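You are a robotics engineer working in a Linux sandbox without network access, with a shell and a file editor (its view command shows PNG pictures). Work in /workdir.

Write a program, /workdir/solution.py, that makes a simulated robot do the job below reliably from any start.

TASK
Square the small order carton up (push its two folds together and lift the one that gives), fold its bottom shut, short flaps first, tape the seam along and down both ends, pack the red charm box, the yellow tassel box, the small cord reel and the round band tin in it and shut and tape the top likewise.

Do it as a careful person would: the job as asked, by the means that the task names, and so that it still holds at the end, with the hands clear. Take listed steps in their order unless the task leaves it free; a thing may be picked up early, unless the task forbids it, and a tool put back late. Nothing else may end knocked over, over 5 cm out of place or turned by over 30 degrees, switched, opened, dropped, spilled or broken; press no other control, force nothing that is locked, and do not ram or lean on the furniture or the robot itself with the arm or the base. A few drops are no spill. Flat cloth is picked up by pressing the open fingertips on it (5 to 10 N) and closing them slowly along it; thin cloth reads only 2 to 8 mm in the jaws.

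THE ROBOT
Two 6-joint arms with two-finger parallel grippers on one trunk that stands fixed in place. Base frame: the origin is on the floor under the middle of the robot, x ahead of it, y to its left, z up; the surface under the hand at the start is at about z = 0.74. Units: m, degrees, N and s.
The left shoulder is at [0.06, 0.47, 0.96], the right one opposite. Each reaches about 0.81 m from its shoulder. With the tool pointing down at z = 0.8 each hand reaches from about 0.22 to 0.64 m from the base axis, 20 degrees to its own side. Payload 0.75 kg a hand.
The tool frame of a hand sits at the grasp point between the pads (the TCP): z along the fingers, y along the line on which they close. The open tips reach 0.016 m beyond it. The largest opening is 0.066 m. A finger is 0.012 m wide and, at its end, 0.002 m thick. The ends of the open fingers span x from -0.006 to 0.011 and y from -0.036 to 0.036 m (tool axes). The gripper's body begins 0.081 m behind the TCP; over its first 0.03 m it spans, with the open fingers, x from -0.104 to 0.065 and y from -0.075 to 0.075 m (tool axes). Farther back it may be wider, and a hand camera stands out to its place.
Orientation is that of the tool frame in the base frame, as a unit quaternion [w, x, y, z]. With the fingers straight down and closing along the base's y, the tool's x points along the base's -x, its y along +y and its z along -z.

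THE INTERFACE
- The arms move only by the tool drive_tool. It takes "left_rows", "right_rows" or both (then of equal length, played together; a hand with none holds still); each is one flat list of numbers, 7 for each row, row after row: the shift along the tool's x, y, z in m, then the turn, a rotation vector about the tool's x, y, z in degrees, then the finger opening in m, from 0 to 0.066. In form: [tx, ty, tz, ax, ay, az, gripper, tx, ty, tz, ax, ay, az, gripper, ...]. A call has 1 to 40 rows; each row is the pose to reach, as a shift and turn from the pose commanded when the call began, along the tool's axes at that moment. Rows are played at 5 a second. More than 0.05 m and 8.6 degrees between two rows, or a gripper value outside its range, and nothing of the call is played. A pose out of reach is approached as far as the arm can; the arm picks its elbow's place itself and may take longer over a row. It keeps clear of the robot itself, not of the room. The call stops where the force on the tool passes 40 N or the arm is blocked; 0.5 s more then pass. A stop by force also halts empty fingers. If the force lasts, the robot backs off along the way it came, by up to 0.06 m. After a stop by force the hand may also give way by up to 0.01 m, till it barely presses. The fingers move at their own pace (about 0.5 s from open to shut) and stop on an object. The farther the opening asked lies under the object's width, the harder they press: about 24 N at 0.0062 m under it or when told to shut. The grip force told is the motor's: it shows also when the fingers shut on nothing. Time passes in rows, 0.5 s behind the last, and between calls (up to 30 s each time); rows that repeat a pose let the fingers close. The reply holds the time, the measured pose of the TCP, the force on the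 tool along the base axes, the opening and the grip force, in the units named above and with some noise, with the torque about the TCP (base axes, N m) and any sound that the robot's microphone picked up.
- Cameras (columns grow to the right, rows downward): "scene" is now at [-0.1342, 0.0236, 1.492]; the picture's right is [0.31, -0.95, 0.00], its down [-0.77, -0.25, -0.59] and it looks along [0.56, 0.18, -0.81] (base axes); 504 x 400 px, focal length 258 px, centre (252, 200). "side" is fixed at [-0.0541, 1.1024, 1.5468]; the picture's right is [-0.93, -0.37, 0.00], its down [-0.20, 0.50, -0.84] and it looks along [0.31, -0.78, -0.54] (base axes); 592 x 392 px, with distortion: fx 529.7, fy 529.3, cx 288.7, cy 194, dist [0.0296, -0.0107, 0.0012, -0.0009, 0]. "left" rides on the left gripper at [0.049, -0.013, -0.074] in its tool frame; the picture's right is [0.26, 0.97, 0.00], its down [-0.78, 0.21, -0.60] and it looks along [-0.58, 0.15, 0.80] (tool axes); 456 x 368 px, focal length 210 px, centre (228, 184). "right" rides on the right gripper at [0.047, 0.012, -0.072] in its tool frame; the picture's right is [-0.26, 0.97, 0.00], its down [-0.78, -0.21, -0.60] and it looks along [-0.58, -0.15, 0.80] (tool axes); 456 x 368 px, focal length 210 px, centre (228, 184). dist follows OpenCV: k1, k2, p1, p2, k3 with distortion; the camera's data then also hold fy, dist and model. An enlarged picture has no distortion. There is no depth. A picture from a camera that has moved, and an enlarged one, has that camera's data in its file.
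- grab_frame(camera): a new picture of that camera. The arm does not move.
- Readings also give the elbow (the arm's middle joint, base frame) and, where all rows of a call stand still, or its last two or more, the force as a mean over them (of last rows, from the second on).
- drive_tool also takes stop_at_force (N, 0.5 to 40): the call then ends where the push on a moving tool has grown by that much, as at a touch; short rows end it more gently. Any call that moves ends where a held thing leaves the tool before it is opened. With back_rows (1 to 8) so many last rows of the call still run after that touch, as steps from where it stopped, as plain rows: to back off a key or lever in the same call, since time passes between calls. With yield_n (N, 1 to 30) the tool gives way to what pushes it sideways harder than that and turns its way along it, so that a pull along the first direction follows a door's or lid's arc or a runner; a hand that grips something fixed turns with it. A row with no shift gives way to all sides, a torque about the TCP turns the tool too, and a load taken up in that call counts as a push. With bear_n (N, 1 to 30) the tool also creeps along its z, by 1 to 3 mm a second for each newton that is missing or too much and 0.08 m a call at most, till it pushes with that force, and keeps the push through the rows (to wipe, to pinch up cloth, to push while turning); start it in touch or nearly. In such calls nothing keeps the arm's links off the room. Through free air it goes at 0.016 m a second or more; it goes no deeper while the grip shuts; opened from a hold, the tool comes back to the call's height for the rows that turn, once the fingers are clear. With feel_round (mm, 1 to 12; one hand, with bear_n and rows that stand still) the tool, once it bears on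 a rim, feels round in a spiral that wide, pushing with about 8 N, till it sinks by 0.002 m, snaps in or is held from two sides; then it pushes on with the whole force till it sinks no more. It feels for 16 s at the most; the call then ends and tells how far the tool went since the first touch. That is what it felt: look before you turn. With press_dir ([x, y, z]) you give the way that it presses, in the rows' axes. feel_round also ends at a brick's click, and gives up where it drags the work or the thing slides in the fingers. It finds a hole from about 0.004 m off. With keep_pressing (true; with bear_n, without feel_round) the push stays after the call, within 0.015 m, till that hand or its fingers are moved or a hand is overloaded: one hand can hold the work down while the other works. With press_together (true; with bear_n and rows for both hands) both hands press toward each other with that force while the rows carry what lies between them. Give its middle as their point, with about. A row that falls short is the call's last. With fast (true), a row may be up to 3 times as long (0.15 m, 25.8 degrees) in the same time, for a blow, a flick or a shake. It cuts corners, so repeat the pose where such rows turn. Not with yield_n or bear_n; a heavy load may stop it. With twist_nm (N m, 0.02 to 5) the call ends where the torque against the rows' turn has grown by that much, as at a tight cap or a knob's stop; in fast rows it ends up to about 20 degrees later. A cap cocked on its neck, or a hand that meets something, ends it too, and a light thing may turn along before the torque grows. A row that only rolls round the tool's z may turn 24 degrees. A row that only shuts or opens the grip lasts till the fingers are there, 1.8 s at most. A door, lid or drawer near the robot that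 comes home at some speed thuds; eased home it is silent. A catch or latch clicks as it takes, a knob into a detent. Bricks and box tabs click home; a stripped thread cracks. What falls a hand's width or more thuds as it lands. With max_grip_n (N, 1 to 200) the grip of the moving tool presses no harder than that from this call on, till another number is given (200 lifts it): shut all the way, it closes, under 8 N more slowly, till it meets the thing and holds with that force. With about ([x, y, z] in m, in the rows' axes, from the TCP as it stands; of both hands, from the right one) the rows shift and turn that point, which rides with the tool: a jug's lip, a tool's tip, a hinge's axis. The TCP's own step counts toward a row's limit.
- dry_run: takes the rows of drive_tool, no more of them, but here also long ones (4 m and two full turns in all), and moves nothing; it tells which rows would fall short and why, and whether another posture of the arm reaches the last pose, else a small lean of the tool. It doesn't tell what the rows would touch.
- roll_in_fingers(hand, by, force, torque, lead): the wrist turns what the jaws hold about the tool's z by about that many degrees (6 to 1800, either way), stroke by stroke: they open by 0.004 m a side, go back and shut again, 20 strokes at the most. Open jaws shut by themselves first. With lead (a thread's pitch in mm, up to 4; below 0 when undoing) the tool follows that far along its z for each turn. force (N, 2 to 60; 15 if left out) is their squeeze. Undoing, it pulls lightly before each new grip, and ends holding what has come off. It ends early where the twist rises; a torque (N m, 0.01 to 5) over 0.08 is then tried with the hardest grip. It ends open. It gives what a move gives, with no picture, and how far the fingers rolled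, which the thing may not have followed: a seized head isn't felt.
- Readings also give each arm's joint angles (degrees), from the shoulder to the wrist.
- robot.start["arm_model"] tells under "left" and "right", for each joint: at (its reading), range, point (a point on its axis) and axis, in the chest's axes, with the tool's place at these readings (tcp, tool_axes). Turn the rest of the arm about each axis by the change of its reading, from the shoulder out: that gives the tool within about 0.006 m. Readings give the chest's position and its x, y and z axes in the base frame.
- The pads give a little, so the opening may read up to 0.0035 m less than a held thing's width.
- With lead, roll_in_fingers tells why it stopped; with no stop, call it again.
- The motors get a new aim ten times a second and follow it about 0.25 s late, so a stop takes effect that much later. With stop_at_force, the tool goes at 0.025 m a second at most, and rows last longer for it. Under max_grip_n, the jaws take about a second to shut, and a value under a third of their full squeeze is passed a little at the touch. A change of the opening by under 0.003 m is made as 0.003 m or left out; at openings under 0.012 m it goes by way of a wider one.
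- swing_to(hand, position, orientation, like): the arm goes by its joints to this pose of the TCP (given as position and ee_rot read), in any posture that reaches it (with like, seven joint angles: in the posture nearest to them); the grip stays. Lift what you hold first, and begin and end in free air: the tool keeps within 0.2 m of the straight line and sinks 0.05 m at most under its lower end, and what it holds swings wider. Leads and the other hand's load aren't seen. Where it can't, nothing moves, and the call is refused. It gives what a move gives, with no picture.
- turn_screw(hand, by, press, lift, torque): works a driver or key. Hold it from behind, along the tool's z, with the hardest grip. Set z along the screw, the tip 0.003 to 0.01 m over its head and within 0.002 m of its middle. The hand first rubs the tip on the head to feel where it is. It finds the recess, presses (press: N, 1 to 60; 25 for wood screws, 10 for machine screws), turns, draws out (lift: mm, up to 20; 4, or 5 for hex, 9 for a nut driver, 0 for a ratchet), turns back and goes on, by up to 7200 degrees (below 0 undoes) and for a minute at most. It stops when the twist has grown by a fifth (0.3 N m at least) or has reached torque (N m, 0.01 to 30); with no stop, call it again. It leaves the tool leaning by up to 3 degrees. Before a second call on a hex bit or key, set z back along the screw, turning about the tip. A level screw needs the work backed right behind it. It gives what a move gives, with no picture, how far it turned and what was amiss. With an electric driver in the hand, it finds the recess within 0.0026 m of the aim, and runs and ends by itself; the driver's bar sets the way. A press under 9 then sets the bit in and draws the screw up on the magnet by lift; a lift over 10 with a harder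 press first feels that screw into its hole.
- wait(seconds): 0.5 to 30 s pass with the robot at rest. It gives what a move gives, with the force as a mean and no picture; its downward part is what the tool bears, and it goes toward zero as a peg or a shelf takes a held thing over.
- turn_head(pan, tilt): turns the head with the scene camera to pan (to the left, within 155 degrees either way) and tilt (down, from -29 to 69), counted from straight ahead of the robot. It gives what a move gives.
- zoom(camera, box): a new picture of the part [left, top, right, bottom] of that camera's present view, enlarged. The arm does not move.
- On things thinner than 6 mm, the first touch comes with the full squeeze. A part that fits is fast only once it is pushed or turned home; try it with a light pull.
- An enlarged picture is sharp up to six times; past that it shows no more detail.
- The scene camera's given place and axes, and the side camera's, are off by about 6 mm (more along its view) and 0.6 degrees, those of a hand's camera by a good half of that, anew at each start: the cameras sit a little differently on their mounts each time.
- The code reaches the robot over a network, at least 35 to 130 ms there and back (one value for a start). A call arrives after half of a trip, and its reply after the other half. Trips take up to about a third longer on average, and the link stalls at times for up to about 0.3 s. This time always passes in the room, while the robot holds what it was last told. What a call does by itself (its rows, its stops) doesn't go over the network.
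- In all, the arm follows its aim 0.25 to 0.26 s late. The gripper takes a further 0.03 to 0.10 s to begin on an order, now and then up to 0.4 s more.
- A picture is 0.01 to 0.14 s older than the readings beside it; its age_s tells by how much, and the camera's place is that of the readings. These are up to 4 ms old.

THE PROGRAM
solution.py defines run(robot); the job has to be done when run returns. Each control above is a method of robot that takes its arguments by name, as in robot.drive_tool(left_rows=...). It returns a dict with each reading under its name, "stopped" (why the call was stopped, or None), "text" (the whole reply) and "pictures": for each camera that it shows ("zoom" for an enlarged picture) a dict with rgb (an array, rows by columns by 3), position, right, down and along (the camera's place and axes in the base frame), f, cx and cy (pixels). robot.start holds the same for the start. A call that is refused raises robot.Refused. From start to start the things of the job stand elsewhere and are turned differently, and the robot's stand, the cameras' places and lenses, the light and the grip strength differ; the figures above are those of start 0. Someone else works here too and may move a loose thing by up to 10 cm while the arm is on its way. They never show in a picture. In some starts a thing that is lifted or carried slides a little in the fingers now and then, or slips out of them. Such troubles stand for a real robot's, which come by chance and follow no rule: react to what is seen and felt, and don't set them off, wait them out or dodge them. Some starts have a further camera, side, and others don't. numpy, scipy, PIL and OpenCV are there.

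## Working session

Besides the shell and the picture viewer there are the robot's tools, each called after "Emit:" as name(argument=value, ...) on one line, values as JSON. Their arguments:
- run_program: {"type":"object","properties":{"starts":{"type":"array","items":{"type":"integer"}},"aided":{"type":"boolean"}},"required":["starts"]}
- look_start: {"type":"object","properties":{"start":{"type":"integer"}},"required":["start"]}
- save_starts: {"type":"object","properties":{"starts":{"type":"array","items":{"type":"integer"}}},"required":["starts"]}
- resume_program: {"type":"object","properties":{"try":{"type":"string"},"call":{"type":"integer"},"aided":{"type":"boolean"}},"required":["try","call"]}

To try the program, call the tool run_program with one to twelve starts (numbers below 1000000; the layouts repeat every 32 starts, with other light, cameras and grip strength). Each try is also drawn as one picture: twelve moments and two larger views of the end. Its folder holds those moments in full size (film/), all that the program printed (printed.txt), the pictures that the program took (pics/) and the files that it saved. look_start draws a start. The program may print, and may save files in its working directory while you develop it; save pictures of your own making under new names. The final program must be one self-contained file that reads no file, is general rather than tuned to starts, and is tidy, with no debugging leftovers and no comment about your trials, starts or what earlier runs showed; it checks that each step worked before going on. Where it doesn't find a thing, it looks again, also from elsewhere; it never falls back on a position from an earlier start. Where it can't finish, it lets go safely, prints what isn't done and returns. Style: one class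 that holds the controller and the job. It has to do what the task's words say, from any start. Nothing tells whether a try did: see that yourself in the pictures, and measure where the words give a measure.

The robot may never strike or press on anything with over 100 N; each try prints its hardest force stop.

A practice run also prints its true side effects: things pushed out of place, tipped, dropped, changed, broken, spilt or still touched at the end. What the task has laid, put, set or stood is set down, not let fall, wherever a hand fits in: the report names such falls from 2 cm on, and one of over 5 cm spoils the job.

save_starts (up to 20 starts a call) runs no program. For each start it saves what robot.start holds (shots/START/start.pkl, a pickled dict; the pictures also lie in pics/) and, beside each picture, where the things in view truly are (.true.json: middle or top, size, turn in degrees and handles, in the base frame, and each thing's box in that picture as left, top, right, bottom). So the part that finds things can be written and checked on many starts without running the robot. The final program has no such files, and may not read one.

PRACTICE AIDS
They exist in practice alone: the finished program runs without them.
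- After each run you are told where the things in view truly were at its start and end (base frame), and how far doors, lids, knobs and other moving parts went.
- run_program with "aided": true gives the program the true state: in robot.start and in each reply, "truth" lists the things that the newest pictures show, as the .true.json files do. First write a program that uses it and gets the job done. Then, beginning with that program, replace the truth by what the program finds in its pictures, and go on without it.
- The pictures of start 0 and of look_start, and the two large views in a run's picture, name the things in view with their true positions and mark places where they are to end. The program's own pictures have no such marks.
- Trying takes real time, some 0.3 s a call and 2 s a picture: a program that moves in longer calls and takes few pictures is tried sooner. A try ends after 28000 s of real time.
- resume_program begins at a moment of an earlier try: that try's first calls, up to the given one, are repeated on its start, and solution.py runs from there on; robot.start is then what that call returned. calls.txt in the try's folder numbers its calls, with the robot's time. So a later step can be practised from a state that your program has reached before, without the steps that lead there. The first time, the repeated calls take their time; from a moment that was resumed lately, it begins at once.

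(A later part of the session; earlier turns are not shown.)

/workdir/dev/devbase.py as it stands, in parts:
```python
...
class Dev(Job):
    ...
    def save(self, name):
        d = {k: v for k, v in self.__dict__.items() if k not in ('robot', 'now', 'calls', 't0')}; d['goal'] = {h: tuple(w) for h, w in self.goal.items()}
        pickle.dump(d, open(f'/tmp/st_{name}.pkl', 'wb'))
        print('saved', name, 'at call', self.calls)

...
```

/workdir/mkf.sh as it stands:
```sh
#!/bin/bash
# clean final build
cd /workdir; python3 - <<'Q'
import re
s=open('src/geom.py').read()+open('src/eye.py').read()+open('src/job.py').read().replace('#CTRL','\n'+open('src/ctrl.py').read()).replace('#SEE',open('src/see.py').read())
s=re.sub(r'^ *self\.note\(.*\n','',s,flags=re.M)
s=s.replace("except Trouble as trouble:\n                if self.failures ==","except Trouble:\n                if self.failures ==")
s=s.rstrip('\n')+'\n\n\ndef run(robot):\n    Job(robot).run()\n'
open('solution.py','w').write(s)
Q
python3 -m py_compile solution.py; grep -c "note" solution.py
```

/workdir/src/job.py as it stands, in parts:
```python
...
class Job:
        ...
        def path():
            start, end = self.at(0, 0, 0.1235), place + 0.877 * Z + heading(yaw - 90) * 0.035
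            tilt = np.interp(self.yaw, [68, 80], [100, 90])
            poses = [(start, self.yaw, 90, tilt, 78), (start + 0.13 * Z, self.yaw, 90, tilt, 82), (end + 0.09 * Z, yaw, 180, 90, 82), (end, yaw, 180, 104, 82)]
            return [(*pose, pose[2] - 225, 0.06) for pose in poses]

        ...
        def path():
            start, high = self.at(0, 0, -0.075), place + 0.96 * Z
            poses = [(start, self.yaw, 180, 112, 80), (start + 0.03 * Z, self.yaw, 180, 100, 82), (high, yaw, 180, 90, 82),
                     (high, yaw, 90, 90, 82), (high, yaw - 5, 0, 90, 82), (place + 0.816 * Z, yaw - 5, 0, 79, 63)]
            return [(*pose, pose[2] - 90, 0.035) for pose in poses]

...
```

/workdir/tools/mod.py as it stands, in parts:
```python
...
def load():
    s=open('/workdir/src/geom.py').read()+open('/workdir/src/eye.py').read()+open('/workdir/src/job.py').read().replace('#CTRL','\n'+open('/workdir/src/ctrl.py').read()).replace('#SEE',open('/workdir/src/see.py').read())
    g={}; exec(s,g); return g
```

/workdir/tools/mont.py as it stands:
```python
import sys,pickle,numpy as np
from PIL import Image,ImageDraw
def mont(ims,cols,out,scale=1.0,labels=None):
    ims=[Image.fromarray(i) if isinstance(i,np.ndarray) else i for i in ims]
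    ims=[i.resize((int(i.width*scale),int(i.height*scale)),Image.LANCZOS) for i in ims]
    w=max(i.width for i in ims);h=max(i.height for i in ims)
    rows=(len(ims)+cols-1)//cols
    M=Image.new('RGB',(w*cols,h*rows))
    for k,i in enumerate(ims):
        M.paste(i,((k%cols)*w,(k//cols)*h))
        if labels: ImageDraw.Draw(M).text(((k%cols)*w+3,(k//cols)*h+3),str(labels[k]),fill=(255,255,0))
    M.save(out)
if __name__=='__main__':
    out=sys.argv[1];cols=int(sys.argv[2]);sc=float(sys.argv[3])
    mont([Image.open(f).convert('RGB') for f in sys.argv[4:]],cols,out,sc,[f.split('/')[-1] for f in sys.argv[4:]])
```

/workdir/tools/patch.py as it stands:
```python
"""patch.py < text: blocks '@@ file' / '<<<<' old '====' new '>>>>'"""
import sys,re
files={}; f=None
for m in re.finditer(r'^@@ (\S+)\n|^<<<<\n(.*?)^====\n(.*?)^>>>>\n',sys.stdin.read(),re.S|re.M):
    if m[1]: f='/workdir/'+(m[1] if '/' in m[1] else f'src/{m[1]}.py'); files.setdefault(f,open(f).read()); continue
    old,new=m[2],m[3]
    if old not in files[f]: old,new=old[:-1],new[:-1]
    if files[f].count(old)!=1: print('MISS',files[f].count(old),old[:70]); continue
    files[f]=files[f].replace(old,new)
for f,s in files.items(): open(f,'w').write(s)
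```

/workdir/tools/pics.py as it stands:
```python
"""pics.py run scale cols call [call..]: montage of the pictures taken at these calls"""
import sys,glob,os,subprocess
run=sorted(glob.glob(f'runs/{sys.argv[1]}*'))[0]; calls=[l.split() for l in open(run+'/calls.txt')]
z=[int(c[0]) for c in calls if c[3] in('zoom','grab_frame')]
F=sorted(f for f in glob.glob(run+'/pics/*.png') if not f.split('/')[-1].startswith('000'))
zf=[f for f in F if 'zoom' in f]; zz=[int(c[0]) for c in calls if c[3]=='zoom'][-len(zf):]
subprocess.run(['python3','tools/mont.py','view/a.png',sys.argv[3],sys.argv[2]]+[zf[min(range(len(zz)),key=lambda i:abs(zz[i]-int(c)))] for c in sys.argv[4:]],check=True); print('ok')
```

```bash
cd /workdir && grep -vE "thing|tips| at | gripped|taped|route" runs/095_start15/log.txt | cut -c1-170 | head -60
```

```text
## 9 open the top wide @499
[502]   carton 1% E(2,-5,-0) wall91 N1 F4 L0 R0 d(-2,6) yaw99 z792 t90 | [90, 0, 1]
[505|809] far flared : L e(-5,-7,-2) F(-10,-0,-1) g66 R e(-3,-3,-5) F(7,4,-2) g0 | wall91 N-16 F-14 L0 R0 d(-4,1) yaw97 z797 t91
[509|821] flared : L e(7,5,2) F(-2,-2,5) g66 R e(8,-5,1) F(3,3,5) g0 | wall91 N-76 F-7 L0 R0 d(3,3) yaw98 z792 t90
[513]   carton 2% E(2,-5,-0) wall91 F-2 N-46 L0 R0 d(8,17) yaw99 z792 t90 | [90, -46, -7]
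## 10 pack the yellow tassel box @513
!TROUBLE the yellow tassel box is not to be found
[529]   carton 2% E(1,-5,0) wall91 L0 R0 d(-2,5) yaw99 z792 t90 | [90, -45, -4]
[553]   carton 2% E(1,-5,0) wall91 L0 F-2 d(-1,5) yaw99 z792 t90 | [90, -45, -4]
[563|886] placed tassel: L e(-0,0,2) F(0,0,0) g45 item-tcp(-2,-3,13) t14
   inside  tassel(29,41,-80) y3 t3 wall91 L0 R0 d(-1,5) yaw99 z792 t90
## 11 pack the red charm box @568
[588]   carton 2% E(1,-6,0) wall91 L0 N-46 F-2 R0 d(-1,5) yaw99 z792 t90 | [90, -45, -4]
[598|927] placed charm: L e(2,-2,4) F(0,0,3) g51 item-tcp(-4,-2,10) t9
   inside  tassel(29,41,-80) y3 t3 charm(20,-32,-78) y3 t3 wall91 L0 R0 d(-1,6) yaw99 z792 t90
## 12 pack the round band tin @603
[621]   carton 2% E(1,-6,0)  R0 L0 F-2 N-46 d(-1,6) yaw99 z792 t90 | [90, -45, -4]
[631|968] placed band: R e(1,2,3) F(-1,-1,0) g52 item-tcp(10,1,11) t14
   inside  tassel(30,41,-80) y3 t0 charm(21,-33,-78) y3 t3 band(60,20,-49) y-81 t0 wall91 L0 R0 d(-1,6) yaw99 z792 t90
## 13 pack the small cord reel @636
[659]   carton 5% E(1,-5,0) wall91 R0 L0 N-46 d(-1,6) yaw99 z792 t90 | [91, -45, -4]
[669|1014] placed cord: R e(-1,1,5) F(0,1,-0) g53 item-tcp(2,-0,8) t1
   inside  tassel(29,41,-80) y2 t0 charm(20,-34,-78) y3 t3 band(60,20,-49) y-81 t0 cord(-0,-30,-42) y16 t3 wall91 L0 R0 d(-2,4) yaw99 z792 t90
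## 14 fold the short top flaps @674
[677]   carton 7% E(1,-5,-0) wall91 R0 L0 F-2 N-45 d(-2,4) yaw99 z792 t90 | [91, -45, -4]
[681]   carton 6% E(2,-5,-0) wall91 L37 R31 F-2 N-45 d(-2,4) yaw99 z792 t90 | [90, -46, -3]
[685|1038] shorts in : L e(8,3,4) F(1,2,7) g65 R e(11,-0,8) F(1,-0,6) g66 | wall91 L80 R77 F-2 d(-2,4) yaw99 z792 t90
[690|1046] shorts bent : L e(7,2,3) F(1,0,2) g65 R e(-1,4,0) F(0,-0,0) g20 | wall91 R158 L80 F-2 d(-3,4) yaw99 z792 t90
[693]   carton 6% E(1,-6,-0) wall91 L47 R97 F-2 N-45 d(-3,4) yaw99 z792 t90 | [90, -45, -4]
## 15 fold the near top flap @693
[696]   carton 6% E(2,-5,-0) wall91 N-45 L47 F-2 R97 d(-1,6) yaw99 z792 t90 | [90, -45, -4]
[698|1077] held : L e(6,-2,7) F(2,-1,3) g49 R e(1,2,-3) F(-0,0,0) g0 | wall91 L90 N-45 F-2 R97 d(-1,6) yaw99 z792 t90
[700|1084] near down : L e(2,-3,5) F(0,-1,2) g49 R e(7,-8,-1) F(-1,-7,7) g0 | wall91 L93 N90 F-2 R97 d(-1,6) yaw99 z792 t90
[704]   carton 1% E(2,-7,-0) wall91 N52 L88 F-2 R97 d(-1,6) yaw99 z792 t90 | [90, 53, -5]
## 16 fold the far top flap @704
[707]   carton 1% E(3,-5,-0) wall91 L88 R97 N52 F-2 d(-2,7) yaw99 z792 t90 | [90, 52, -4]
[714|1116] clamped : L e(-7,3,-2) F(-8,15,8) g60 R e(-5,-1,2) F(-4,-16,5) g0 | wall91 L88 R97 N52 d(-1,9) yaw100 z792 t90
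[716|1120] clamped : L e(4,7,-2) F(-4,17,5) g60 R e(-2,0,1) F(6,-8,-5) g0 | wall91 L88 R97 N52 d(-147,-36) yaw98 z792 t90
[718|1123] clamped : L e(5,3,1) F(-9,14,7) g60 R e(1,-6,2) F(6,-7,-2) g0 | wall91 L88 R97 N52 d(-5,15) yaw142 z795 t91
[721]   carton 1% E(3,-5,-0) wall91 R97 L88 N52 F-2 d(-5,15) yaw142 z792 t90 | [90, 52, -4]
[724]   carton 1% E(3,-5,-0) wall91 F-2 N52 L88 R97 d(-3,5) yaw142 z792 t90 | [90, 53, -4]
[726|1142] far down : L e(4,-0,-5) F(-2,0,4) g0 R e(2,2,2) F(-2,-2,2) g0 | wall91 F86 N52 L89 R97 d(-3,5) yaw142 z792 t90
[729]   carton 2% E(1,-2,-0) wall91 N52 F51 L88 R97 d(-3,5) yaw142 z792 t90 | [90, 52, 52]
```

```bash
cd /workdir && awk '/^## 10/,/^## 11/' runs/095_start15/log.txt | grep -E "thing|TROUB" | cut -c1-120 | head -20; sed -n 1,104p src/see.py; sed -n 150,212p src/see.py
```

```text
[515]   thing tas BAD22% 
[516]   thing tas BAD23% 
[520]   thing tas BAD24% 
[523]   thing tas BAD26% 
[526]   thing tas BAD28% 
!TROUBLE the yellow tassel box is not to be found
[530]   thing tas BAD24% 
[532]   thing tas 23% E(-1,-1,-0)
[534]   thing tas 2% E(0,10,-3)
[538]   thing tas 2% E(-1,1,-4)

    # ---------------------------------------------------------------- looking

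    def picture(self, camera, box=None):
        """A new picture with its colours sorted, and with what the robot itself hides."""
        reply = self.call('zoom', camera=camera, box=box) if box else self.call('grab_frame', camera=camera)
        raw = reply['pictures']['zoom' if box else camera]
        view = {key: np.asarray(raw[key]) for key in ('rgb', 'position', 'right', 'down', 'along', 'f', 'cx', 'cy')}
        view = {**remounted(view, self.mount[camera]), **colours(view['rgb'])}
        hidden = silhouette(view, [PLATFORM] if camera == 'scene' else self.fingers(camera))
        for hand in set(HANDS) - {camera}:
            centres, radii = arm_shape(hand, self.joints(hand), hand_shape(self.gap[hand]))
            hidden |= discs(view, centres[0], radii + 0.012)
        return {**view, 'clear': hidden == 0}

    def fingers(self, hand):
        (p, R), half = self.pose(hand), self.width(hand) / 2
        wedge = np.vstack([cuboid((-0.007, half - 0.001, TIP), (0.007, half + 0.003, TIP)), cuboid((-0.028, half - 0.001, -0.05), (0.028, half + 0.035, -0.05))])
        return [p + wedge * (1, side, 1) @ R.T for side in (-1, 1)]

    def face(self, pan=0, tilt=50):
        self.call('turn_head', pan=pan, tilt=tilt)
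        self.scene = self.picture('scene')

    def look(self, point, reach):
        """An enlarged picture of the scene that reaches so far to both sides of a point."""
        size = vec(*self.scene['clear'].shape[::-1])
        half = size * min(0.5, reach * self.scene['f'] / ((point - self.scene['position']) @ self.scene['along']) / size[0])
        middle = np.clip(project(self.scene, point), half, size - half)
        return self.picture('scene', [round(float(c)) for c in (*(middle - half), *(middle + half))])

    def foreground(self, view):
        """The pixels of a view that don't lie before the brown and orange things in the background."""
        first, mask = self.backdrop
        scale = view['f'] / first['f']
        shift = vec((scale, 0, view['cx'] - scale * first['cx']), (0, scale, view['cy'] - scale * first['cy']))
        return cv2.warpAffine(mask, shift, view['clear'].shape[::-1]) == 0

    def survey(self):
        self.park(*HANDS)
        self.face()
        view = self.look(vec(0.46, -0.03, TABLE), 0.65)
        patches = blobs(view['kraft'], 11)
        if not patches:
            raise Trouble('the carton is not to be seen')
        self.centre, self.yaw = footprint(view, patches[0], TABLE)[:2]
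        self.calibrate_head()
        view = self.look(vec(0.46, -0.03, TABLE), 0.65)
        own = cv2.dilate(silhouette(view, placed(carton('lying', FLAT), *self.centre[:2], self.yaw)), np.ones((5, 5)))
        self.backdrop = view, cv2.dilate(np.uint8(~view['grey'] & ~view['blue'] & (own == 0)), np.ones((3, 3)))
        white = unproject(view, np.vstack([patch for patch in blobs(view['white']) if len(patch) > 2500] or [(0, 0)]), TABLE)
        white = white[np.abs(white[:, 1] - self.centre[1]) < 0.3]
        if len(white):
            foot = white[white[:, 0] < white[:, 0].min() + 0.12]
            self.leaflet = easel(foot[:, 0].min(), foot[:, 1].min() - 0.02, foot[:, 1].max() + 0.02)
        for patch in blobs(view['blue']):
            floor = unproject(view, patch, TABLE)
            if floor[:, 0].min() < 0.24:
                self.edge = floor[np.abs(floor[:, 1]) < 0.4, 0].max(initial=self.edge)
        for name in SIZE:
            self.find(name)
        self.wall = self.things[GUN][0][1] - 0.24
        for hand in HANDS:
            self.calibrate_hand(hand)

    def calibrate_head(self):
        """Finds the flat carton, and the error of the scene camera's mount from how the carton seems to shift as the head turns."""
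        corners, sightings = cuboid((-0.2, -0.13, 0.75), (0.2, 0.13, 0.75))[::2], []
        for pan, tilt in ((35, 55), (-35, 55), (0, 69), (0, 32), (0, 50)):
            self.face(pan, tilt)
            view = self.look(self.centre, 0.3)
            slots = [np.mean([np.min(sample(view, 'light', self.at(along, across, 0.012) + np.outer(np.linspace(-0.02, 0.02, 40), heading(self.yaw))))
                              for across in (-0.11, -0.09, -0.07, 0.07, 0.09, 0.11)]) for along in (0.035, -0.035)]
            self.yaw = wrap(self.yaw - 90 + 180 * (slots[1] < slots[0] and not sightings)) + 90
            (*pose, scale), doubt = match(view, view['kraft'] - 1.0 * (view['clear'] & ~view['kraft']),
                                          lambda x, y, yaw, scale: placed(carton('lying', FLAT) * (scale, scale, 1), x, y, yaw),
                                          (*self.centre[:2], self.yaw, 1), (0.01, 0.01, 3, 0.02))
            if doubt < 0.1:
                self.centre, self.yaw = vec(*pose[:2], TABLE), pose[2]
                sightings.append((view, project(view, placed([corners * (scale, scale, 1)], *pose)[0])))
        if len(sightings) < 3:
            raise Trouble('the flat carton is not to be made out')
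        usual = vec(0.005, 0.005, 0.008, 0.6, 0.6, 0.6)

        def misfit(x):
            off = [unproject(remounted(view, x[3:] * usual), pixels, 0.75) - placed([corners], *x[:3])[0] for view, pixels in sightings]
            return np.append(np.ravel(off) / 0.001, x[3:])

        x = least_squares(misfit, [*self.centre[:2], self.yaw, *np.zeros(6)]).x
        self.centre, self.yaw, self.mount['scene'] = vec(*x[:2], TABLE), x[2], self.mount['scene'] + x[3:] * usual

    def calibrate_hand(self, hand):
        """Corrects the place of a hand's camera by where it sees the fingertips, with the carton behind them."""
        spot = self.at(0.08 * SIDE[hand] * np.sign(sin(self.yaw)), 0)
        outward = azimuth(spot - shoulder(hand))
        self.travel(hand, tip_at(spot + 0.08 * Z - 0.07 * heading(outward), aim(outward, 15, 180), OPEN))
        view, (p, R), offsets = self.picture(hand), self.pose(hand), []
        pixels = np.vstack(blobs(~view['kraft'] & (view['light'] < np.median(view['light'][view['kraft']]) - 0.5)) or [(0, 0)])
        for side in (-1, 1):
            corner = p + R @ (0.006, side * self.width(hand) / 2, TIP)
            expected, beyond = project(view, np.array([corner, corner + R @ (0.001, -0.001 * side, 0.001)]))
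            near = pixels[np.linalg.norm(pixels - expected, axis=1) < 35]
            if len(near):
                offsets.append((expected - near[np.argmax(near @ (beyond - expected))]) * ((corner - view['position']) @ view['along']) / view['f'])
    def fit_thing(self, name, view, guesses):
        """Fits a thing to a view from each guess (x, y, yaw); takes the best fit if it is good."""
        own = binary_fill_holes(np.any([view[tint] for tint in TINT[name]], 0))
        evidence = own - 1.0 * (view['clear'] & ~own & ~view['kraft'])
        fits = [match(view, evidence, lambda x, y, yaw, up: placed([solid + up * Z for solid in SHAPE[name]], x, y, yaw),
                      (*guess, 0), (0.02, 0.02, 15, 0.002), 8) for guess in guesses]
        (x, y, yaw, _), doubt = min(fits, key=lambda fit: fit[1], default=(np.zeros(4), 1))
        self.note('fit', name, doubt)
        good = doubt < 0.2 + 0.04 * self.failures  # a thing that has fallen may lie aslant
        if good:
            self.things[name] = vec(x, y, TABLE + SIZE[name][2] / 2), wrap(yaw)
        return good

    def sight(self, name, hand=None):
        """Looks at a thing where it was last seen, with a hand's camera or from close up with the head's."""
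        middle, yaw = self.things[name]
        return self.fit_thing(name, self.picture(hand) if hand else self.look(middle, 0.08 + SIZE[name][0] / 2), [(*middle[:2], yaw)])

    def search(self, name):
        """Looks for a thing all over the table."""
        view, guesses = self.look(vec(0.46, -0.03, TABLE), 0.65), []
        for patch in blobs(binary_fill_holes(view[TINT[name][0]])):
            middle, yaw, length, _ = footprint(view, patch, TABLE + SIZE[name][2] * 0.8)
            inside = self.stance == 'top' and box_distance(unproject(view, patch.mean(0), RIM['top']), (self.centre, turn(Z, self.yaw), vec(END, WALL, 1))) < 0
            if 0.03 < length < 0.2 and middle[0] > (0.255 if name == TIN else 0.2) and norm((middle - shoulder(HAND[name]))[:2]) < 0.8 and not inside:
                guesses += [(*(middle - turn(Z, yaw) @ ROLL)[:2], yaw) for yaw in range(0, 360, 45)] if name == GUN else [(*middle[:2], yaw)]
        return self.fit_thing(name, view, guesses) and self.sight(name)

    def find(self, name):
        """Finds a thing on the table, if need be with the hands out of the way and the head turned elsewhere."""
        if name in self.things and self.sight(name) or self.search(name):
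            return
        self.park(*self.free_hands())
        found = False
        for pan in (0, -30, 30):
            if not found:
                self.face(pan)
                found = self.search(name)
        self.face()
        if not found:
            raise Trouble(f'the {name} is not to be found')

    def find_roller(self):
        """How far the roller of the held gun truly is from where the arm's readings put it; None if it is not to be made out."""
        p, R = self.pose('right')
        G = R @ GUN_TOOL.T
        roller = p - G @ GUN_TCP
        view = self.look(roller - 0.07 * G[:, 0], 0.17)
        box = cv2.dilate(silhouette(view, placed(carton(self.stance, 90, *self.flaps), *self.centre[:2], self.yaw)), np.ones((15, 15))) > 0
        own = binary_fill_holes(~view['grey'] & ~view['blue'] & ~(view['kraft'] & box))
        evidence = (own & (self.foreground(view) | box | view['red'])) - 1.0 * (view['clear'] & ~own & ~view['white'])

        def shape(*x):
            turned = G @ Rotation.from_rotvec(x[3:], degrees=True).as_matrix()
            return [(solid - ROLLER - GUN_LEVEL * Z) @ turned.T + roller + G @ x[:3] for solid in SHAPE[GUN]]

        x, doubt = match(view, evidence, shape, np.zeros(6), (0.005, 0.009, 0.009, 2.5, 2.5, 2.5), 40)
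        ray = unit(roller - view['position']) @ G
        shift = x[:3] - ray * (ray @ x[:3])  # one picture tells too little of the distance
        self.note('roller', shift * 1000, x[3:], doubt)
        return G @ shift if doubt < 0.25 and norm(shift) < 0.05 else None
```

```bash
cd /workdir && grep -E "thing tas" runs/092_start15/log.txt | head -8; python3 tools/pics.py 095_start15 0.8 3 515 516 532
```

```text
[24]   thing tas 6% E(-5,-3,-1)
[25]   thing tas 3% E(-1,-1,-0)
[85]   thing tas 3% E(-1,-1,-0)
[111]   thing tas 3% E(-1,-1,-0)
[136]   thing tas 3% E(-1,-1,-0)
[511]   thing tas 3% E(-1,-1,-0)
[514]   thing tas 2% E(-0,4,-3)
[517]   thing tas 2% E(0,0,-3)
ok
```

View /workdir/view/a.png

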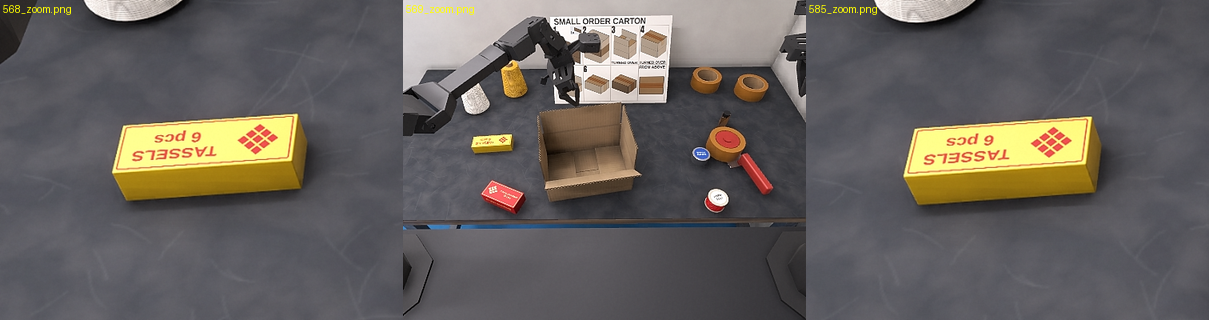

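```bash
cd /workdir && sed -n 1,120p src/eye.py | sed -n '/^def colours/,/^def blobs/p;/^def match/,$p'; cat tools/mod.py | head -20; ls runs/095_start15/pics | head -5; python3 - <<'P'
from PIL import Image; import numpy as np, cv2
for f in ['runs/095_start15/pics/568_zoom.png']:
    a=np.array(Image.open(f).convert('RGB')); print(a.shape, a[165,330], a[190,250],a[235,260],a[300,100]); print(cv2.cvtColor(a,cv2.COLOR_RGB2HSV)[[165,190,235],[330,250,260]])
P
```

```text
def colours(rgb):
    """Sorts the pixels of a picture by their tint, and the untinted ones by their brightness too."""
    light = np.log(cv2.GaussianBlur(rgb.astype(np.float32), (0, 0), 0.8) + 4)
    tint = -np.diff(light, axis=-1)
    tint -= np.median(tint[np.abs(tint).max(-1) < 0.15], 0)
    nearest = np.linalg.norm(tint[:, :, None] - np.float32(list(TINTS.values())), axis=-1).argmin(-1)
    masks = {name: nearest == k for k, name in enumerate(TINTS)}
    light = light[..., 1] - np.percentile(light[..., 1][masks['grey']], 40)
    return {**masks, 'white': masks['grey'] & (light > 0.7), 'light': light, 'warmth': tint[..., 0]}


def project(view, points):
    d = points - view['position']
    depth = np.maximum(d @ view['along'], 0.01)
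    return np.stack([view['cx'] + view['f'] * (d @ view['right']) / depth, view['cy'] + view['f'] * (d @ view['down']) / depth], -1)


def unproject(view, pixels, height):
    """The points at a given height that pixels show."""
    offsets = (np.asarray(pixels, float) - (view['cx'], view['cy'])) / view['f']
    rays = view['along'] + offsets @ np.array([view['right'], view['down']])
    return view['position'] + rays * (height - view['position'][2]) / np.minimum(rays[..., 2:], -0.05)


def sample(view, channel, points):
    columns, rows = np.clip(project(view, points), 0, vec(*view[channel].shape[1::-1]) - 1).astype(int).T
    return view[channel][rows, columns]


def remounted(view, error):
    """A view whose camera is shifted along and turned about its own axes."""
    axes = np.array([view['right'], view['down'], view['along']])
    right, down, along = Rotation.from_rotvec(error[3:], degrees=True).as_matrix().T @ axes
    return {**view, 'position': view['position'] + error[:3] @ axes, 'right': right, 'down': down, 'along': along}


def cuboid(low, high):
    return np.array([(x, y, z) for x in (low[0], high[0]) for y in (low[1], high[1]) for z in (low[2], high[2])])


def drum(radius, low, high, centre=(0, 0)):
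    return np.array([(centre[0] + radius * cos(a), centre[1] + radius * sin(a), z) for a in range(0, 360, 15) for z in (low, high)])


def placed(solids, x, y, yaw):
    R = turn(Z, yaw)
    return [solid @ R.T + (x, y, 0) for solid in solids]


def silhouette(view, solids):
    """The mask that the convex hulls of these sets of points cover in a view."""
    mask = np.zeros(view['rgb'].shape[:2], np.uint8)
    for solid in solids:
        cv2.fillConvexPoly(mask, cv2.convexHull((16 * project(view, solid) - 8).astype(np.int32)), 1, shift=4)
    return mask


def match(view, evidence, shape, guess, spread, stiffness=0.0):
def match(view, evidence, shape, guess, spread, stiffness=0.0):
    """Finds the parameters at which a shape's silhouette covers the most evidence (1 for it, -1 against it).
    """Finds the parameters at which a shape's silhouette covers the most evidence (1 for it, -1 against it).


    Returns them with the share of the telling pixels in and round the silhouette that contradict it."""
    Returns them with the share of the telling pixels in and round the silhouette that contradict it."""
    guess, spread, evidence = vec(*guess), vec(*spread), evidence.astype(np.float32)
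    guess, spread, evidence = vec(*guess), vec(*spread), evidence.astype(np.float32)


    def cost(x):
    def cost(x):
        mask = silhouette(view, shape(*guess + x * spread))
        mask = silhouette(view, shape(*guess + x * spread))
        return stiffness * x @ x - cv2.mean(evidence, mask)[0] * cv2.countNonZero(mask)
        return stiffness * x @ x - cv2.mean(evidence, mask)[0] * cv2.countNonZero(mask)


    x = np.zeros(len(guess))
    x = np.zeros(len(guess))
    for size in (1, -0.4, 0.15):
    for size in (1, -0.4, 0.15):
        simplex = x + size * np.eye(len(x) + 1, len(x))
        simplex = x + size * np.eye(len(x) + 1, len(x))
        x = minimize(cost, x, method='Nelder-Mead', options={'initial_simplex': simplex, 'xatol': 0.01, 'fatol': 5}).x
        x = minimize(cost, x, method='Nelder-Mead', options={'initial_simplex': simplex, 'xatol': 0.01, 'fatol': 5}).x
    mask = silhouette(view, shape(*guess + x * spread))
    mask = silhouette(view, shape(*guess + x * spread))
    near = cv2.dilate(mask, np.ones((15, 15))) > 0
    near = cv2.dilate(mask, np.ones((15, 15))) > 0
    wrong = ((evidence * (2.0 * mask - 1) < 0) & near).sum()
    wrong = ((evidence * (2.0 * mask - 1) < 0) & near).sum()
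    return guess + x * spread, (wrong + 1) / (((evidence > 0) & near).sum() + wrong + 1)
    return guess + x * spread, (wrong + 1) / (((evidence > 0) & near).sum() + wrong + 1)




def blobs(mask, thinnest=3):
def blobs(mask, thinnest=3):
    """The pixels of each connected patch of a mask, the largest first."""
    count, labels = cv2.connectedComponents(cv2.morphologyEx(mask.astype(np.uint8), cv2.MORPH_OPEN, np.ones((thinnest, thinnest))))
    return sorted((np.argwhere(labels == k)[:, ::-1] + 0.5 for k in range(1, count)), key=len, reverse=True)


def footprint(view, pixels, height):
    """Middle, yaw, length and width of the rectangle round a patch that lies at a given height."""
    middle, (length, width), yaw = cv2.minAreaRect(unproject(view, pixels, height)[:, :2].astype(np.float32))
    return vec(*middle, height), yaw + 90 * (width > length), max(length, width), min(length, width)


def carton(stance, skew, near=0.0, far=0.0, short=0.0, slope=0.0):
    """The walls and flaps of the carton about its middle, x along it; the angles are those of the upper flaps."""
    side = 0.173 * vec(-cos(skew), sin(skew), 0)
    corners = [END * X - side / 2, -END * X - side / 2, -END * X + side / 2, END * X + side / 2]
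    faces = []
    for a, b, angle, length in zip(corners, corners[1:] + corners[:1], (far, short, near, short), (0.086, 0.078) * 2):
        along, rim = unit(b - a), 0.051 * Z
        faces.append([a - rim, b - rim, b + rim, a + rim])
        flaps = [(rim, Z * cos(angle) + np.cross(along, Z) * sin(angle))] + [(-rim, -Z)] * (stance != 'top')
        faces += [[p + level + s * length * way for p in (a + 0.005 * along, b - 0.005 * along) for s in (0, 1)] for level, way in flaps]
    if stance == 'top':
        faces.append([corner - rim for corner in corners])
    if stance in RIM:
        return np.array(faces) + (RIM[stance] - 0.051) * Z
    faces = np.array(faces)[..., [0, 2, 1]] + (TABLE + 0.002 + side[1] / 2) * Z
    return faces + slope * (FOLD - faces[..., :1]) * Z


def discs(view, centres, radii):
    """The mask that balls cover in a view."""
    mask = np.zeros(view['rgb'].shape[:2], np.uint8)
    for pixel, radius, depth in zip(project(view, centres), radii, (centres - view['position']) @ view['along']):
        if depth > radius:
            cv2.circle(mask, [int(c) for c in pixel], int(view['f'] * radius / depth), 1, -1)
    return mask
import re
def load():
    s=open('/workdir/src/geom.py').read()+open('/workdir/src/eye.py').read()+open('/workdir/src/job.py').read().replace('#CTRL','\n'+open('/workdir/src/ctrl.py').read()).replace('#SEE',open('/workdir/src/see.py').read())
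    g={}; exec(s,g); return g
551_zoom.json
551_zoom.png
554_zoom.json
554_zoom.png
557_zoom.json
(400, 504, 3) [233  76  71] [255 243 171] [146 111  17] [101 100 107]
[[  1 177 233]
 [ 26  84 255]
 [ 22 225 146]]
```

```bash
cd /workdir && grep -n "TINTS" -A2 src/eye.py | head -6; python3 - <<'P'
import sys; sys.path.insert(0,'tools')
from mod import load; g=load()
from PIL import Image; import numpy as np, cv2
out=[]
import glob
fs=['runs/095_start15/pics/568_zoom.png']+sorted(glob.glob('runs/092_start15/pics/5[56]*_zoom.png'))[-6:-2]
for f in fs:
    a=np.array(Image.open(f).convert('RGB')); c=g['colours'](a)
    m=np.zeros_like(a)
    for k,col in dict(grey=(90,90,90),kraft=(160,100,40),red=(255,0,0),yellow=(255,255,0),blue=(0,0,255),orange=(255,128,0),white=(255,255,255)).items(): m[c[k]]=col
    out.append(np.vstack([a,m])); 
    l=np.log(a[190,250].astype(float)+4); print(f,-np.diff(l))
Image.fromarray(np.hstack(out)).resize((1260,400)).save('view/a.png')
P
```

```text
4:TINTS = {'grey': (0, 0), 'kraft': (0.2, 0.32), 'orange': (0.45, 0.68), 'yellow': (0.2, 1.1), 'red': (1.0, 0.1), 'blue': (-0.22, -0.42)}
5-
6-
--
12:    nearest = np.linalg.norm(tint[:, :, None] - np.float32(list(TINTS.values())), axis=-1).argmin(-1)
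13:    masks = {name: nearest == k for k, name in enumerate(TINTS)}
runs/095_start15/pics/568_zoom.png [0.04743973 0.34460236]
runs/092_start15/pics/551_zoom.png [0.24294618 0.28768207]
runs/092_start15/pics/554_zoom.png [0.23967285 0.23361485]
```

View /workdir/view/a.png

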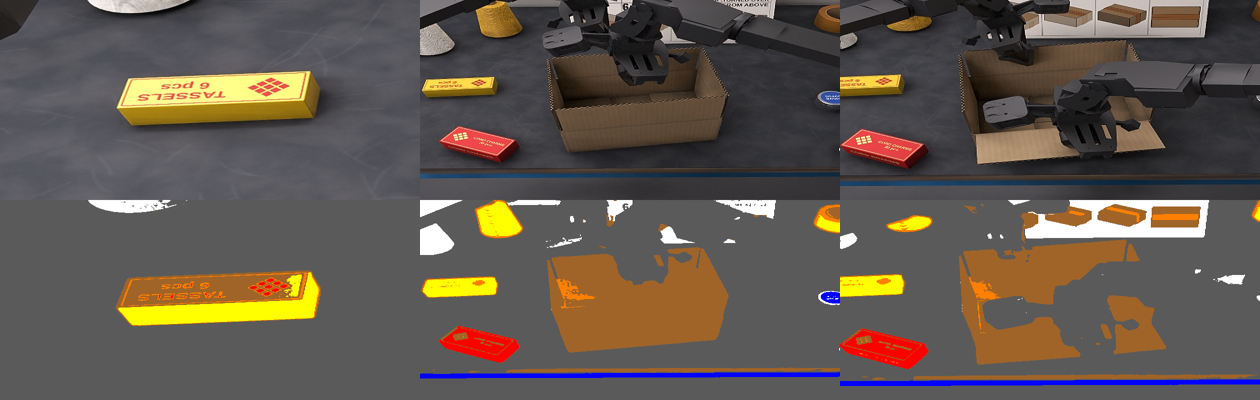

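```bash
cd /workdir && python3 tools/patch.py <<'P'
@@ src/eye.py
<<<<
    light = light[..., 1] - np.percentile
====
    masks['yellow'] |= (rgb[..., 1] > 225) & (tint[..., 0] < 0.1) & (tint[..., 1] > 0.25)  # paled by glare
    light = light[..., 1] - np.percentile
>>>>
@@ job
<<<<
        self.flaps = -44, -6, 0
====
        self.flaps = -44, -4, 0
>>>>
P
python3 - <<'P'
s=open('/workdir/mkf.sh').read()
import re
s='\n'.join(l for l in s.split('\n') if 'except Trouble as trouble' not in l)
open('/workdir/mkf.sh','w').write(s)
P
./mkf.sh; python3 -m pyflakes solution.py 2>&1 | head; wc solution.py; sed -n 1,178p solution.py
```

```text
0
python3.13: No module named pyflakes
 1505 10636 83617 solution.py
from collections import namedtuple
from contextlib import suppress
from functools import partial

import cv2
import numpy as np
from scipy.ndimage import binary_fill_holes
from scipy.optimize import least_squares, minimize
from scipy.spatial.transform import Rotation

HANDS = ('left', 'right')
SIDE = {'left': 1.0, 'right': -1.0}
OTHER = {'left': 'right', 'right': 'left'}
X, Y, Z = np.eye(3)
TABLE = 0.74
OPEN = 0.066
TIP = 0.016


def vec(*a):
    return np.array(a, float)


def norm(v):
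    return float(np.linalg.norm(v))


def unit(v):
    return np.asarray(v, float) / norm(v)


def sin(deg):
    return np.sin(np.radians(deg))


def cos(deg):
    return np.cos(np.radians(deg))


def wrap(deg, period=360.0):
    return (deg + period / 2) % period - period / 2


def heading(deg):
    return vec(cos(deg), sin(deg), 0)


def azimuth(v):
    return float(np.degrees(np.arctan2(v[1], v[0])))


def turn(axis, deg):
    return Rotation.from_rotvec(unit(axis) * np.radians(deg)).as_matrix()


def rotvec(R):
    return np.degrees(Rotation.from_matrix(R).as_rotvec())


def between(a, b, share):
    """The pose that lies this share of the way from pose a to pose b."""
    return a[0] + share * (b[0] - a[0]), a[1] @ Rotation.from_rotvec(share * np.radians(rotvec(a[1].T @ b[1]))).as_matrix()


def frame(z, y):
    """The tool orientation with the fingers along z, closing as nearly along y as possible."""
    z = unit(z)
    y = unit(y - z * (z @ y))
    return np.column_stack([np.cross(y, z), y, z])


def aim(az, tilt, roll=0.0):
    """A tool that points toward az, tilt degrees off straight down; unrolled, its camera is on top."""
    return frame(heading(az) * sin(tilt) - Z * cos(tilt), heading(az - 90)) @ turn(Z, roll)


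# The arms: waist, shoulder, elbow, forearm roll, wrist pitch and wrist roll, in degrees.
UPPER, FORE, WRIST, CRANK = 0.3058, 0.3, 0.2, 11.3
LOWEST = vec(-170, -95, 28, -170, 12, -172)
HIGHEST = vec(170, 68, 165, 170, 120, 172)
STIFFNESS = vec(78, 500, 450, 30, 80, 25)  # N m per radian
DRAG = vec(0.06, 0.65, 0.44, 0.25, 0.26, 0.18)  # degrees by which friction holds each joint back
MOST_STRAIN = 0.05  # how far a command may lie beyond the hand before the arm counts as blocked


def shoulder(hand):
    return vec(0.06, 0.47 * SIDE[hand], 0.96)


def links(hand, q):
    """Elbow, wrist, TCP and tool orientation for one posture or an array of them."""
    q = np.asarray(q, float)
    upper = Rotation.from_euler('ZY', np.stack([q[..., 0], q[..., 1] + CRANK], -1), degrees=True)
    fore = Rotation.from_euler('ZY', np.stack([q[..., 0], q[..., 1] + q[..., 2]], -1), degrees=True)
    R = (fore * Rotation.from_euler('ZYZ', q[..., 3:], degrees=True)).as_matrix()
    elbow = shoulder(hand) + UPPER * upper.as_matrix()[..., 2]
    wrist = elbow + FORE * fore.as_matrix()[..., 2]
    return elbow, wrist, wrist + WRIST * R[..., 2], R


def forward(hand, q):
    return links(hand, q)[2:]


def posture(hand, p, R):
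    """The joint angles for a tool pose, with the arm at full stretch if it is too far."""
    w = p - WRIST * R[:, 2] - shoulder(hand)
    d = np.clip(norm(w), 0.05, UPPER + FORE - 1e-6)
    bend = np.degrees(np.arccos((d * d - UPPER ** 2 - FORE ** 2) / (2 * UPPER * FORE)))
    lean = np.degrees(np.arctan2(norm(w[:2]), w[2]) - np.arccos((UPPER ** 2 + d * d - FORE ** 2) / (2 * UPPER * d)))
    M = (turn(Z, azimuth(w)) @ turn(Y, lean + bend)).T @ R
    pitch = np.degrees(np.arccos(np.clip(M[2, 2], -1, 1)))
    return vec(azimuth(w), lean - CRANK, bend + CRANK, azimuth(M[:, 2]), pitch, azimuth(vec(-M[2, 0], M[2, 1])))


def slack(q):
    """How many degrees a posture keeps from the nearest end of a joint's useful range."""
    return float(min((q - LOWEST).min(), (HIGHEST - q).min()))


def torques(hand, q, force, at):
    """The joint torques with which the arm pushes with this force at a point."""
    elbow, wrist, _, R = links(hand, q)
    across = heading(q[0] + 90)
    along = (wrist - elbow) / FORE
    axes = (Z, across, across, along, turn(along, q[3]) @ across, R[:, 2])
    points = (shoulder(hand), shoulder(hand), elbow, wrist, wrist, wrist)
    return vec(*[a @ np.cross(at - o, force) for a, o in zip(axes, points)])


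def hand_shape(gap):
    """Balls (x, y, z, radius in the tool frame) that cover a hand."""
    balls = [(-0.082, 0, -0.108, 0.03), (-0.045, 0, -0.115, 0.02), (0.05, 0, -0.08, 0.018),
             (0, 0, -0.14, 0.038), (0, 0, -0.19, 0.038)]
    balls += [(0, y, -0.102, 0.026) for y in (-0.055, -0.02, 0.02, 0.055)]
    for s in (-1, 1):
        balls += [(0, s * (gap / 2 + y), z, r) for y, z, r in ((0, 0.012, 0.006), (0.006, -0.018, 0.011), (0.012, -0.055, 0.018))]
    return np.array(balls)


def arm_shape(hand, qs, balls):
    """Centres (postures x balls x 3) and radii of the balls that cover a hand and its arm."""
    elbow, wrist, p, R = links(hand, np.atleast_2d(qs))
    forearm = [wrist + (elbow - wrist) * s for s in (0.17, 0.35, 0.55, 0.8, 1.1)]
    centres = np.concatenate([p[:, None] + np.einsum('nij,kj->nki', R, balls[:, :3]), np.stack(forearm, 1)], 1)
    return centres, np.concatenate([balls[:, 3], [0.038] * 4 + [0.06]])


def box_distance(points, box):
    """Signed distances from points to a box (centre, axes, half sizes)."""
    centre, axes, half = box
    d = np.abs((points - centre) @ axes) - half
    return np.linalg.norm(np.maximum(d, 0), axis=-1) + np.minimum(d.max(-1), 0)


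def block(low, high):
    return (vec(*low) + high) / 2, np.eye(3), (vec(*high) - low) / 2


# A waypoint: the TCP, its orientation, the opening, and a force that is to be exerted at a point.
Way = namedtuple('Way', 'p R gap force at', defaults=(None, None, None))
# A thing in a hand: where the hand took it, and its middle and yaw there.
Held = namedtuple('Held', 'name way place')


def tip_at(tip, R, gap=None, force=None):
    """The waypoint that brings the middle of the fingertips to a point."""
    return Way(tip - TIP * R[:, 2], R, gap, force, tip)


def moved(way, shift):
    return Way(way.p + shift, way.R, way.gap)


class Trouble(Exception):
    """A step of the job could not be done."""
```

Emit:
run_program(starts=[123,124,125,126,127,128,129,130,131,132,133,134], aided=false)

```text
start 123: the program ran to its end; ended at 142 s after 152 calls; force stops 0; side effects: none; picture: runs/096_start123/film.png
truly, at the start (base frame, m): red charm box middle [0.32, 0.327, 0.758], turned -97.0 degrees; small order carton inside top [0.505, 0.02, 0.828], turned 173.0 degrees; yellow tassel box middle [0.478, 0.34, 0.756], turned -10.0 degrees; small cord reel middle [0.283, -0.311, 0.759], turned -137.0 degrees; round band tin middle [0.402, -0.325, 0.755], turned -90.0 degrees; small order carton back top flap middle [0.319, -0.096, 0.752], turned to 0.0 degrees (shut 90.0, open 0.0); small order carton back bottom flap middle [0.342, 0.09, 0.752], turned to 0.0 degrees (shut 90.0, open 0.0); small order carton back wall middle [0.331, -0.003, 0.752], turned to 178.0 degrees (shut 90.0, open 0.0); small order carton front top flap middle [0.488, -0.117, 0.742], turned to 0.0 degrees (shut 90.0, open 0.0); small order carton left top flap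 middle [0.523, -0.117, 0.749], turned to 0.0 degrees (shut 90.0, open 0.0); small order carton front bottom flap middle [0.511, 0.069, 0.742], turned to 0.0 degrees (shut 90.0, open 0.0); small order carton left bottom flap middle [0.545, 0.061, 0.749], turned to 0.0 degrees (shut 90.0, open 0.0); small order carton left wall middle [0.534, -0.028, 0.749], turned to 2.0 degrees (shut 90.0, open 0.0); red tape gun middle [0.411, -0.438, 0.769], turned 5.0 degrees; white yarn cone middle [0.657, 0.45, 0.807], turned 90.0 degrees; gold yarn cone middle [0.747, 0.32, 0.807], turned 90.0 degrees
truly, at the end (base frame, m): red charm box middle [0.32, 0.327, 0.758], turned -97.0 degrees; small order carton inside top [0.505, 0.02, 0.828], turned 173.0 degrees; yellow tassel box middle [0.478, 0.34, 0.756], turned -10.0 degrees; small cord reel middle [0.558, -0.299, 0.759], turned 162.0 degrees; round band tin middle [0.476, -0.29, 0.755], turned -105.0 degrees; red tape gun middle [0.411, -0.438, 0.769], turned 5.0 degrees
truly, parts that move: small order carton back top flap turns from 90 (shut) to 0 (open) degrees: 0 at the start, 0 to 0 on the way, 0 at the end; small order carton back bottom flap turns from 90 (shut) to 0 (open) degrees: 0 at the start, 0 to 0 on the way, 0 at the end; small order carton back wall turns from 90 (shut) to 0 (open) degrees: 178 at the start, 178 to 178 on the way, 178 at the end; small order carton front top flap turns from 90 (shut) to 0 (open) degrees: 0 at the start, 0 to 0 on the way, 0 at the end; small order carton left top flap turns from 90 (shut) to 0 (open) degrees: 0 at the start, 0 to 0 on the way, 0 at the end; small order carton front bottom flap turns from 90 (shut) to 0 (open) degrees: 0 at the start, 0 to 0 on the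 way, 0 at the end; small order carton left bottom flap turns from 90 (shut) to 0 (open) degrees: 0 at the start, 0 to 0 on the way, 0 at the end; small order carton left wall turns from 90 (shut) to 0 (open) degrees: 2 at the start, 2 to 2 on the way, 2 at the end
Trying again to make room, because the round band tin is not in the hand.
Trying again to square the carton, because the left hand cannot reach its place.
Trying again to square the carton, because the left hand cannot reach its place.
Trying again to square the carton, because the left hand cannot reach its place.
Trying again to square the carton, because the left hand cannot reach its place.
Trying again to square the carton, because the left hand cannot reach its place.
Trying again to square the carton, because the left hand cannot reach its place.
Trying again to square the carton, because the left hand cannot reach its place.
Stopped because the left hand cannot reach its place. Not done: square the carton; stand the carton up; fold the short bottom flaps; fold the near bottom flap; fold the far bottom flap; tape the bottom; turn the carton over; open the top wide; pack the yellow tassel box; pack the red charm box; pack the round band tin; pack the small cord reel; fold the short top flaps; fold the near top flap; fold the far top flap; tape the top.

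start 124: the program ran to its end; ended at 1352 s after 721 calls; force stops 0; side effects: none; picture: runs/096_start124/film.png
truly, at the start (base frame, m): small order carton middle [0.411, 0.186, 0.742], turned -77.0 degrees; red charm box middle [0.352, 0.4, 0.758], turned -57.0 degrees; small order carton inside top [0.368, 0.176, 0.828], turned -77.0 degrees; yellow tassel box middle [0.602, 0.398, 0.756], turned 74.0 degrees; small cord reel middle [0.35, -0.154, 0.759], turned 115.0 degrees; round band tin middle [0.496, -0.173, 0.755], turned -84.0 degrees; small order carton back bottom flap middle [0.358, -0.001, 0.752], turned to 0.0 degrees (shut 90.0, open 0.0); small order carton back wall middle [0.449, 0.02, 0.752], turned to 178.0 degrees (shut 90.0, open 0.0); small order carton left top flap middle [0.491, 0.24, 0.749], turned to 0.0 degrees (shut 90.0, open 0.0); small order carton front bottom flap middle [0.32, 0.165, 0.742], turned to 0.0 degrees (shut 90.0, open 0.0); small order carton left wall middle [0.404, 0.22, 0.749], turned to 2.0 degrees (shut 90.0, open 0.0); small order carton back top flap middle [0.54, 0.041, 0.752], turned to 0.0 degrees (shut 90.0, open 0.0); small order carton front top flap middle [0.503, 0.206, 0.742], turned to 0.0 degrees (shut 90.0, open 0.0); small order carton left bottom flap middle [0.316, 0.2, 0.749], turned to 0.0 degrees (shut 90.0, open 0.0); white yarn cone middle [0.707, 0.55, 0.807], turned 90.0 degrees; gold yarn cone middle [0.797, 0.42, 0.807], turned 90.0 degrees
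truly, at the end (base frame, m): small order carton middle [0.439, -0.051, 0.792], turned -40.0 degrees; red charm box middle [0.338, -0.123, 0.765], turned 143.0 degrees; small order carton inside top [0.383, -0.117, 0.748], turned -40.0 degrees; yellow tassel box middle [0.388, -0.061, 0.763], turned -38.0 degrees; small cord reel middle [0.364, -0.142, 0.8], turned 117.0 degrees; round band tin middle [0.349, -0.067, 0.793], turned 4.0 degrees; small order carton back top flap middle [0.357, -0.152, 0.843], turned to 90.2 degrees (shut 90.0, open 0.0); small order carton right top flap middle [0.444, -0.169, 0.839], turned to 90.4 degrees (shut 90.0, open 0.0); small order carton back wall middle [0.329, -0.185, 0.792], turned to 91.0 degrees (shut 90.0, open 0.0); red tape gun middle [0.502, -0.375, 0.769], turned -1.0 degrees; small order carton right wall middle [0.477, -0.197, 0.792], turned to 89.0 degrees (shut 90.0, open 0.0); small order carton front top flap middle [0.412, -0.084, 0.843], turned to 90.3 degrees (shut 90.0, open 0.0); small order carton left top flap middle [0.325, -0.067, 0.839], turned to 90.0 degrees (shut 90.0, open 0.0)
truly, parts that move: small order carton back bottom flap turns from 90 (shut) to 0 (open) degrees: 0 at the start, 0 to 90.4 on the way, 90 at the end; small order carton back wall turns from 90 (shut) to 0 (open) degrees: 178 at the start, 45 to 178 on the way, 91 at the end; small order carton left top flap turns from 90 (shut) to 0 (open) degrees: 0 at the start, 0 to 95.3 on the way, 90 at the end; small order carton front bottom flap turns from 90 (shut) to 0 (open) degrees: 0 at the start, 0 to 90.5 on the way, 90 at the end; small order carton left wall turns from 90 (shut) to 0 (open) degrees: 2 at the start,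 2 to 135 on the way, 89 at the end; small order carton back top flap turns from 90 (shut) to 0 (open) degrees: 0 at the start, -80.3 to 90.3 on the way, 90.2 at the end; small order carton front top flap turns from 90 (shut) to 0 (open) degrees: 0 at the start, -12.5 to 90.3 on the way, 90.3 at the end; small order carton left bottom flap turns from 90 (shut) to 0 (open) degrees: 0 at the start, 0 to 161.6 on the way, 89.7 at the end
Trying again to square the carton, because the fold did not give.
Trying again to tape the bottom, because the tape does not cover the seam and the near end.
Trying again to pack the yellow tassel box, because the yellow tassel box is not in the hand.

start 125: the program ran to its end; ended at 2979 s after 1632 calls; force stops 0; side effects: none; picture: runs/096_start125/film.png
truly, at the start (base frame, m): small order carton middle [0.482, 0.035, 0.742], turned -90.0 degrees; red charm box middle [0.362, 0.211, 0.758], turned 143.0 degrees; small order carton inside top [0.437, 0.035, 0.828], turned -90.0 degrees; yellow tassel box middle [0.606, 0.255, 0.756], turned -60.0 degrees; small cord reel middle [0.352, -0.301, 0.759], turned -29.0 degrees; round band tin middle [0.509, -0.313, 0.755], turned 100.0 degrees; small order carton back bottom flap middle [0.388, -0.135, 0.752], turned to 0.0 degrees (shut 90.0, open 0.0); small order carton back wall middle [0.482, -0.135, 0.752], turned to 178.0 degrees (shut 90.0, open 0.0); small order carton left bottom flap middle [0.392, 0.07, 0.749], turned to 0.0 degrees (shut 90.0, open 0.0); small order carton back top flap middle [0.576, -0.135, 0.752], turned to 0.0 degrees (shut 90.0, open 0.0); small order carton front bottom flap middle [0.388, 0.035, 0.742], turned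 to 0.0 degrees (shut 90.0, open 0.0); small order carton left wall middle [0.482, 0.07, 0.749], turned to 2.0 degrees (shut 90.0, open 0.0); small order carton front top flap middle [0.576, 0.035, 0.742], turned to 0.0 degrees (shut 90.0, open 0.0); small order carton left top flap middle [0.572, 0.07, 0.749], turned to 0.0 degrees (shut 90.0, open 0.0); red tape gun middle [0.511, -0.438, 0.769], turned 5.0 degrees
truly, at the end (base frame, m): small order carton middle [0.428, -0.058, 0.792], turned -39.0 degrees; red charm box middle [0.326, -0.142, 0.765], turned -28.0 degrees; small order carton inside top [0.373, -0.125, 0.748], turned -39.0 degrees; yellow tassel box middle [0.378, -0.073, 0.763], turned -44.0 degrees; small cord reel middle [0.352, -0.154, 0.8], turned 65.0 degrees; round band tin middle [0.327, -0.08, 0.786], turned -109.0 degrees; small order carton back top flap middle [0.346, -0.16, 0.843], turned to 89.4 degrees (shut 90.0, open 0.0); small order carton right top flap middle [0.435, -0.175, 0.834], turned to 97.5 degrees (shut 90.0, open 0.0); small order carton back wall middle [0.319, -0.193, 0.792], turned to 90.3 degrees (shut 90.0, open 0.0); small order carton right wall middle [0.468, -0.202, 0.792], turned to 89.7 degrees (shut 90.0, open 0.0); red tape gun middle [0.53, -0.426, 0.769], turned 11.0 degrees; small order carton front top flap middle [0.401, -0.092, 0.843], turned to 90.3 degrees (shut 90.0, open 0.0); small order carton left top flap middle [0.313, -0.076, 0.839], turned to 90.0 degrees (shut 90.0, open 0.0); small order carton back bottom flap middle [0.346, -0.16, 0.742], turned to 90.0 degrees (shut 90.0, open 0.0)
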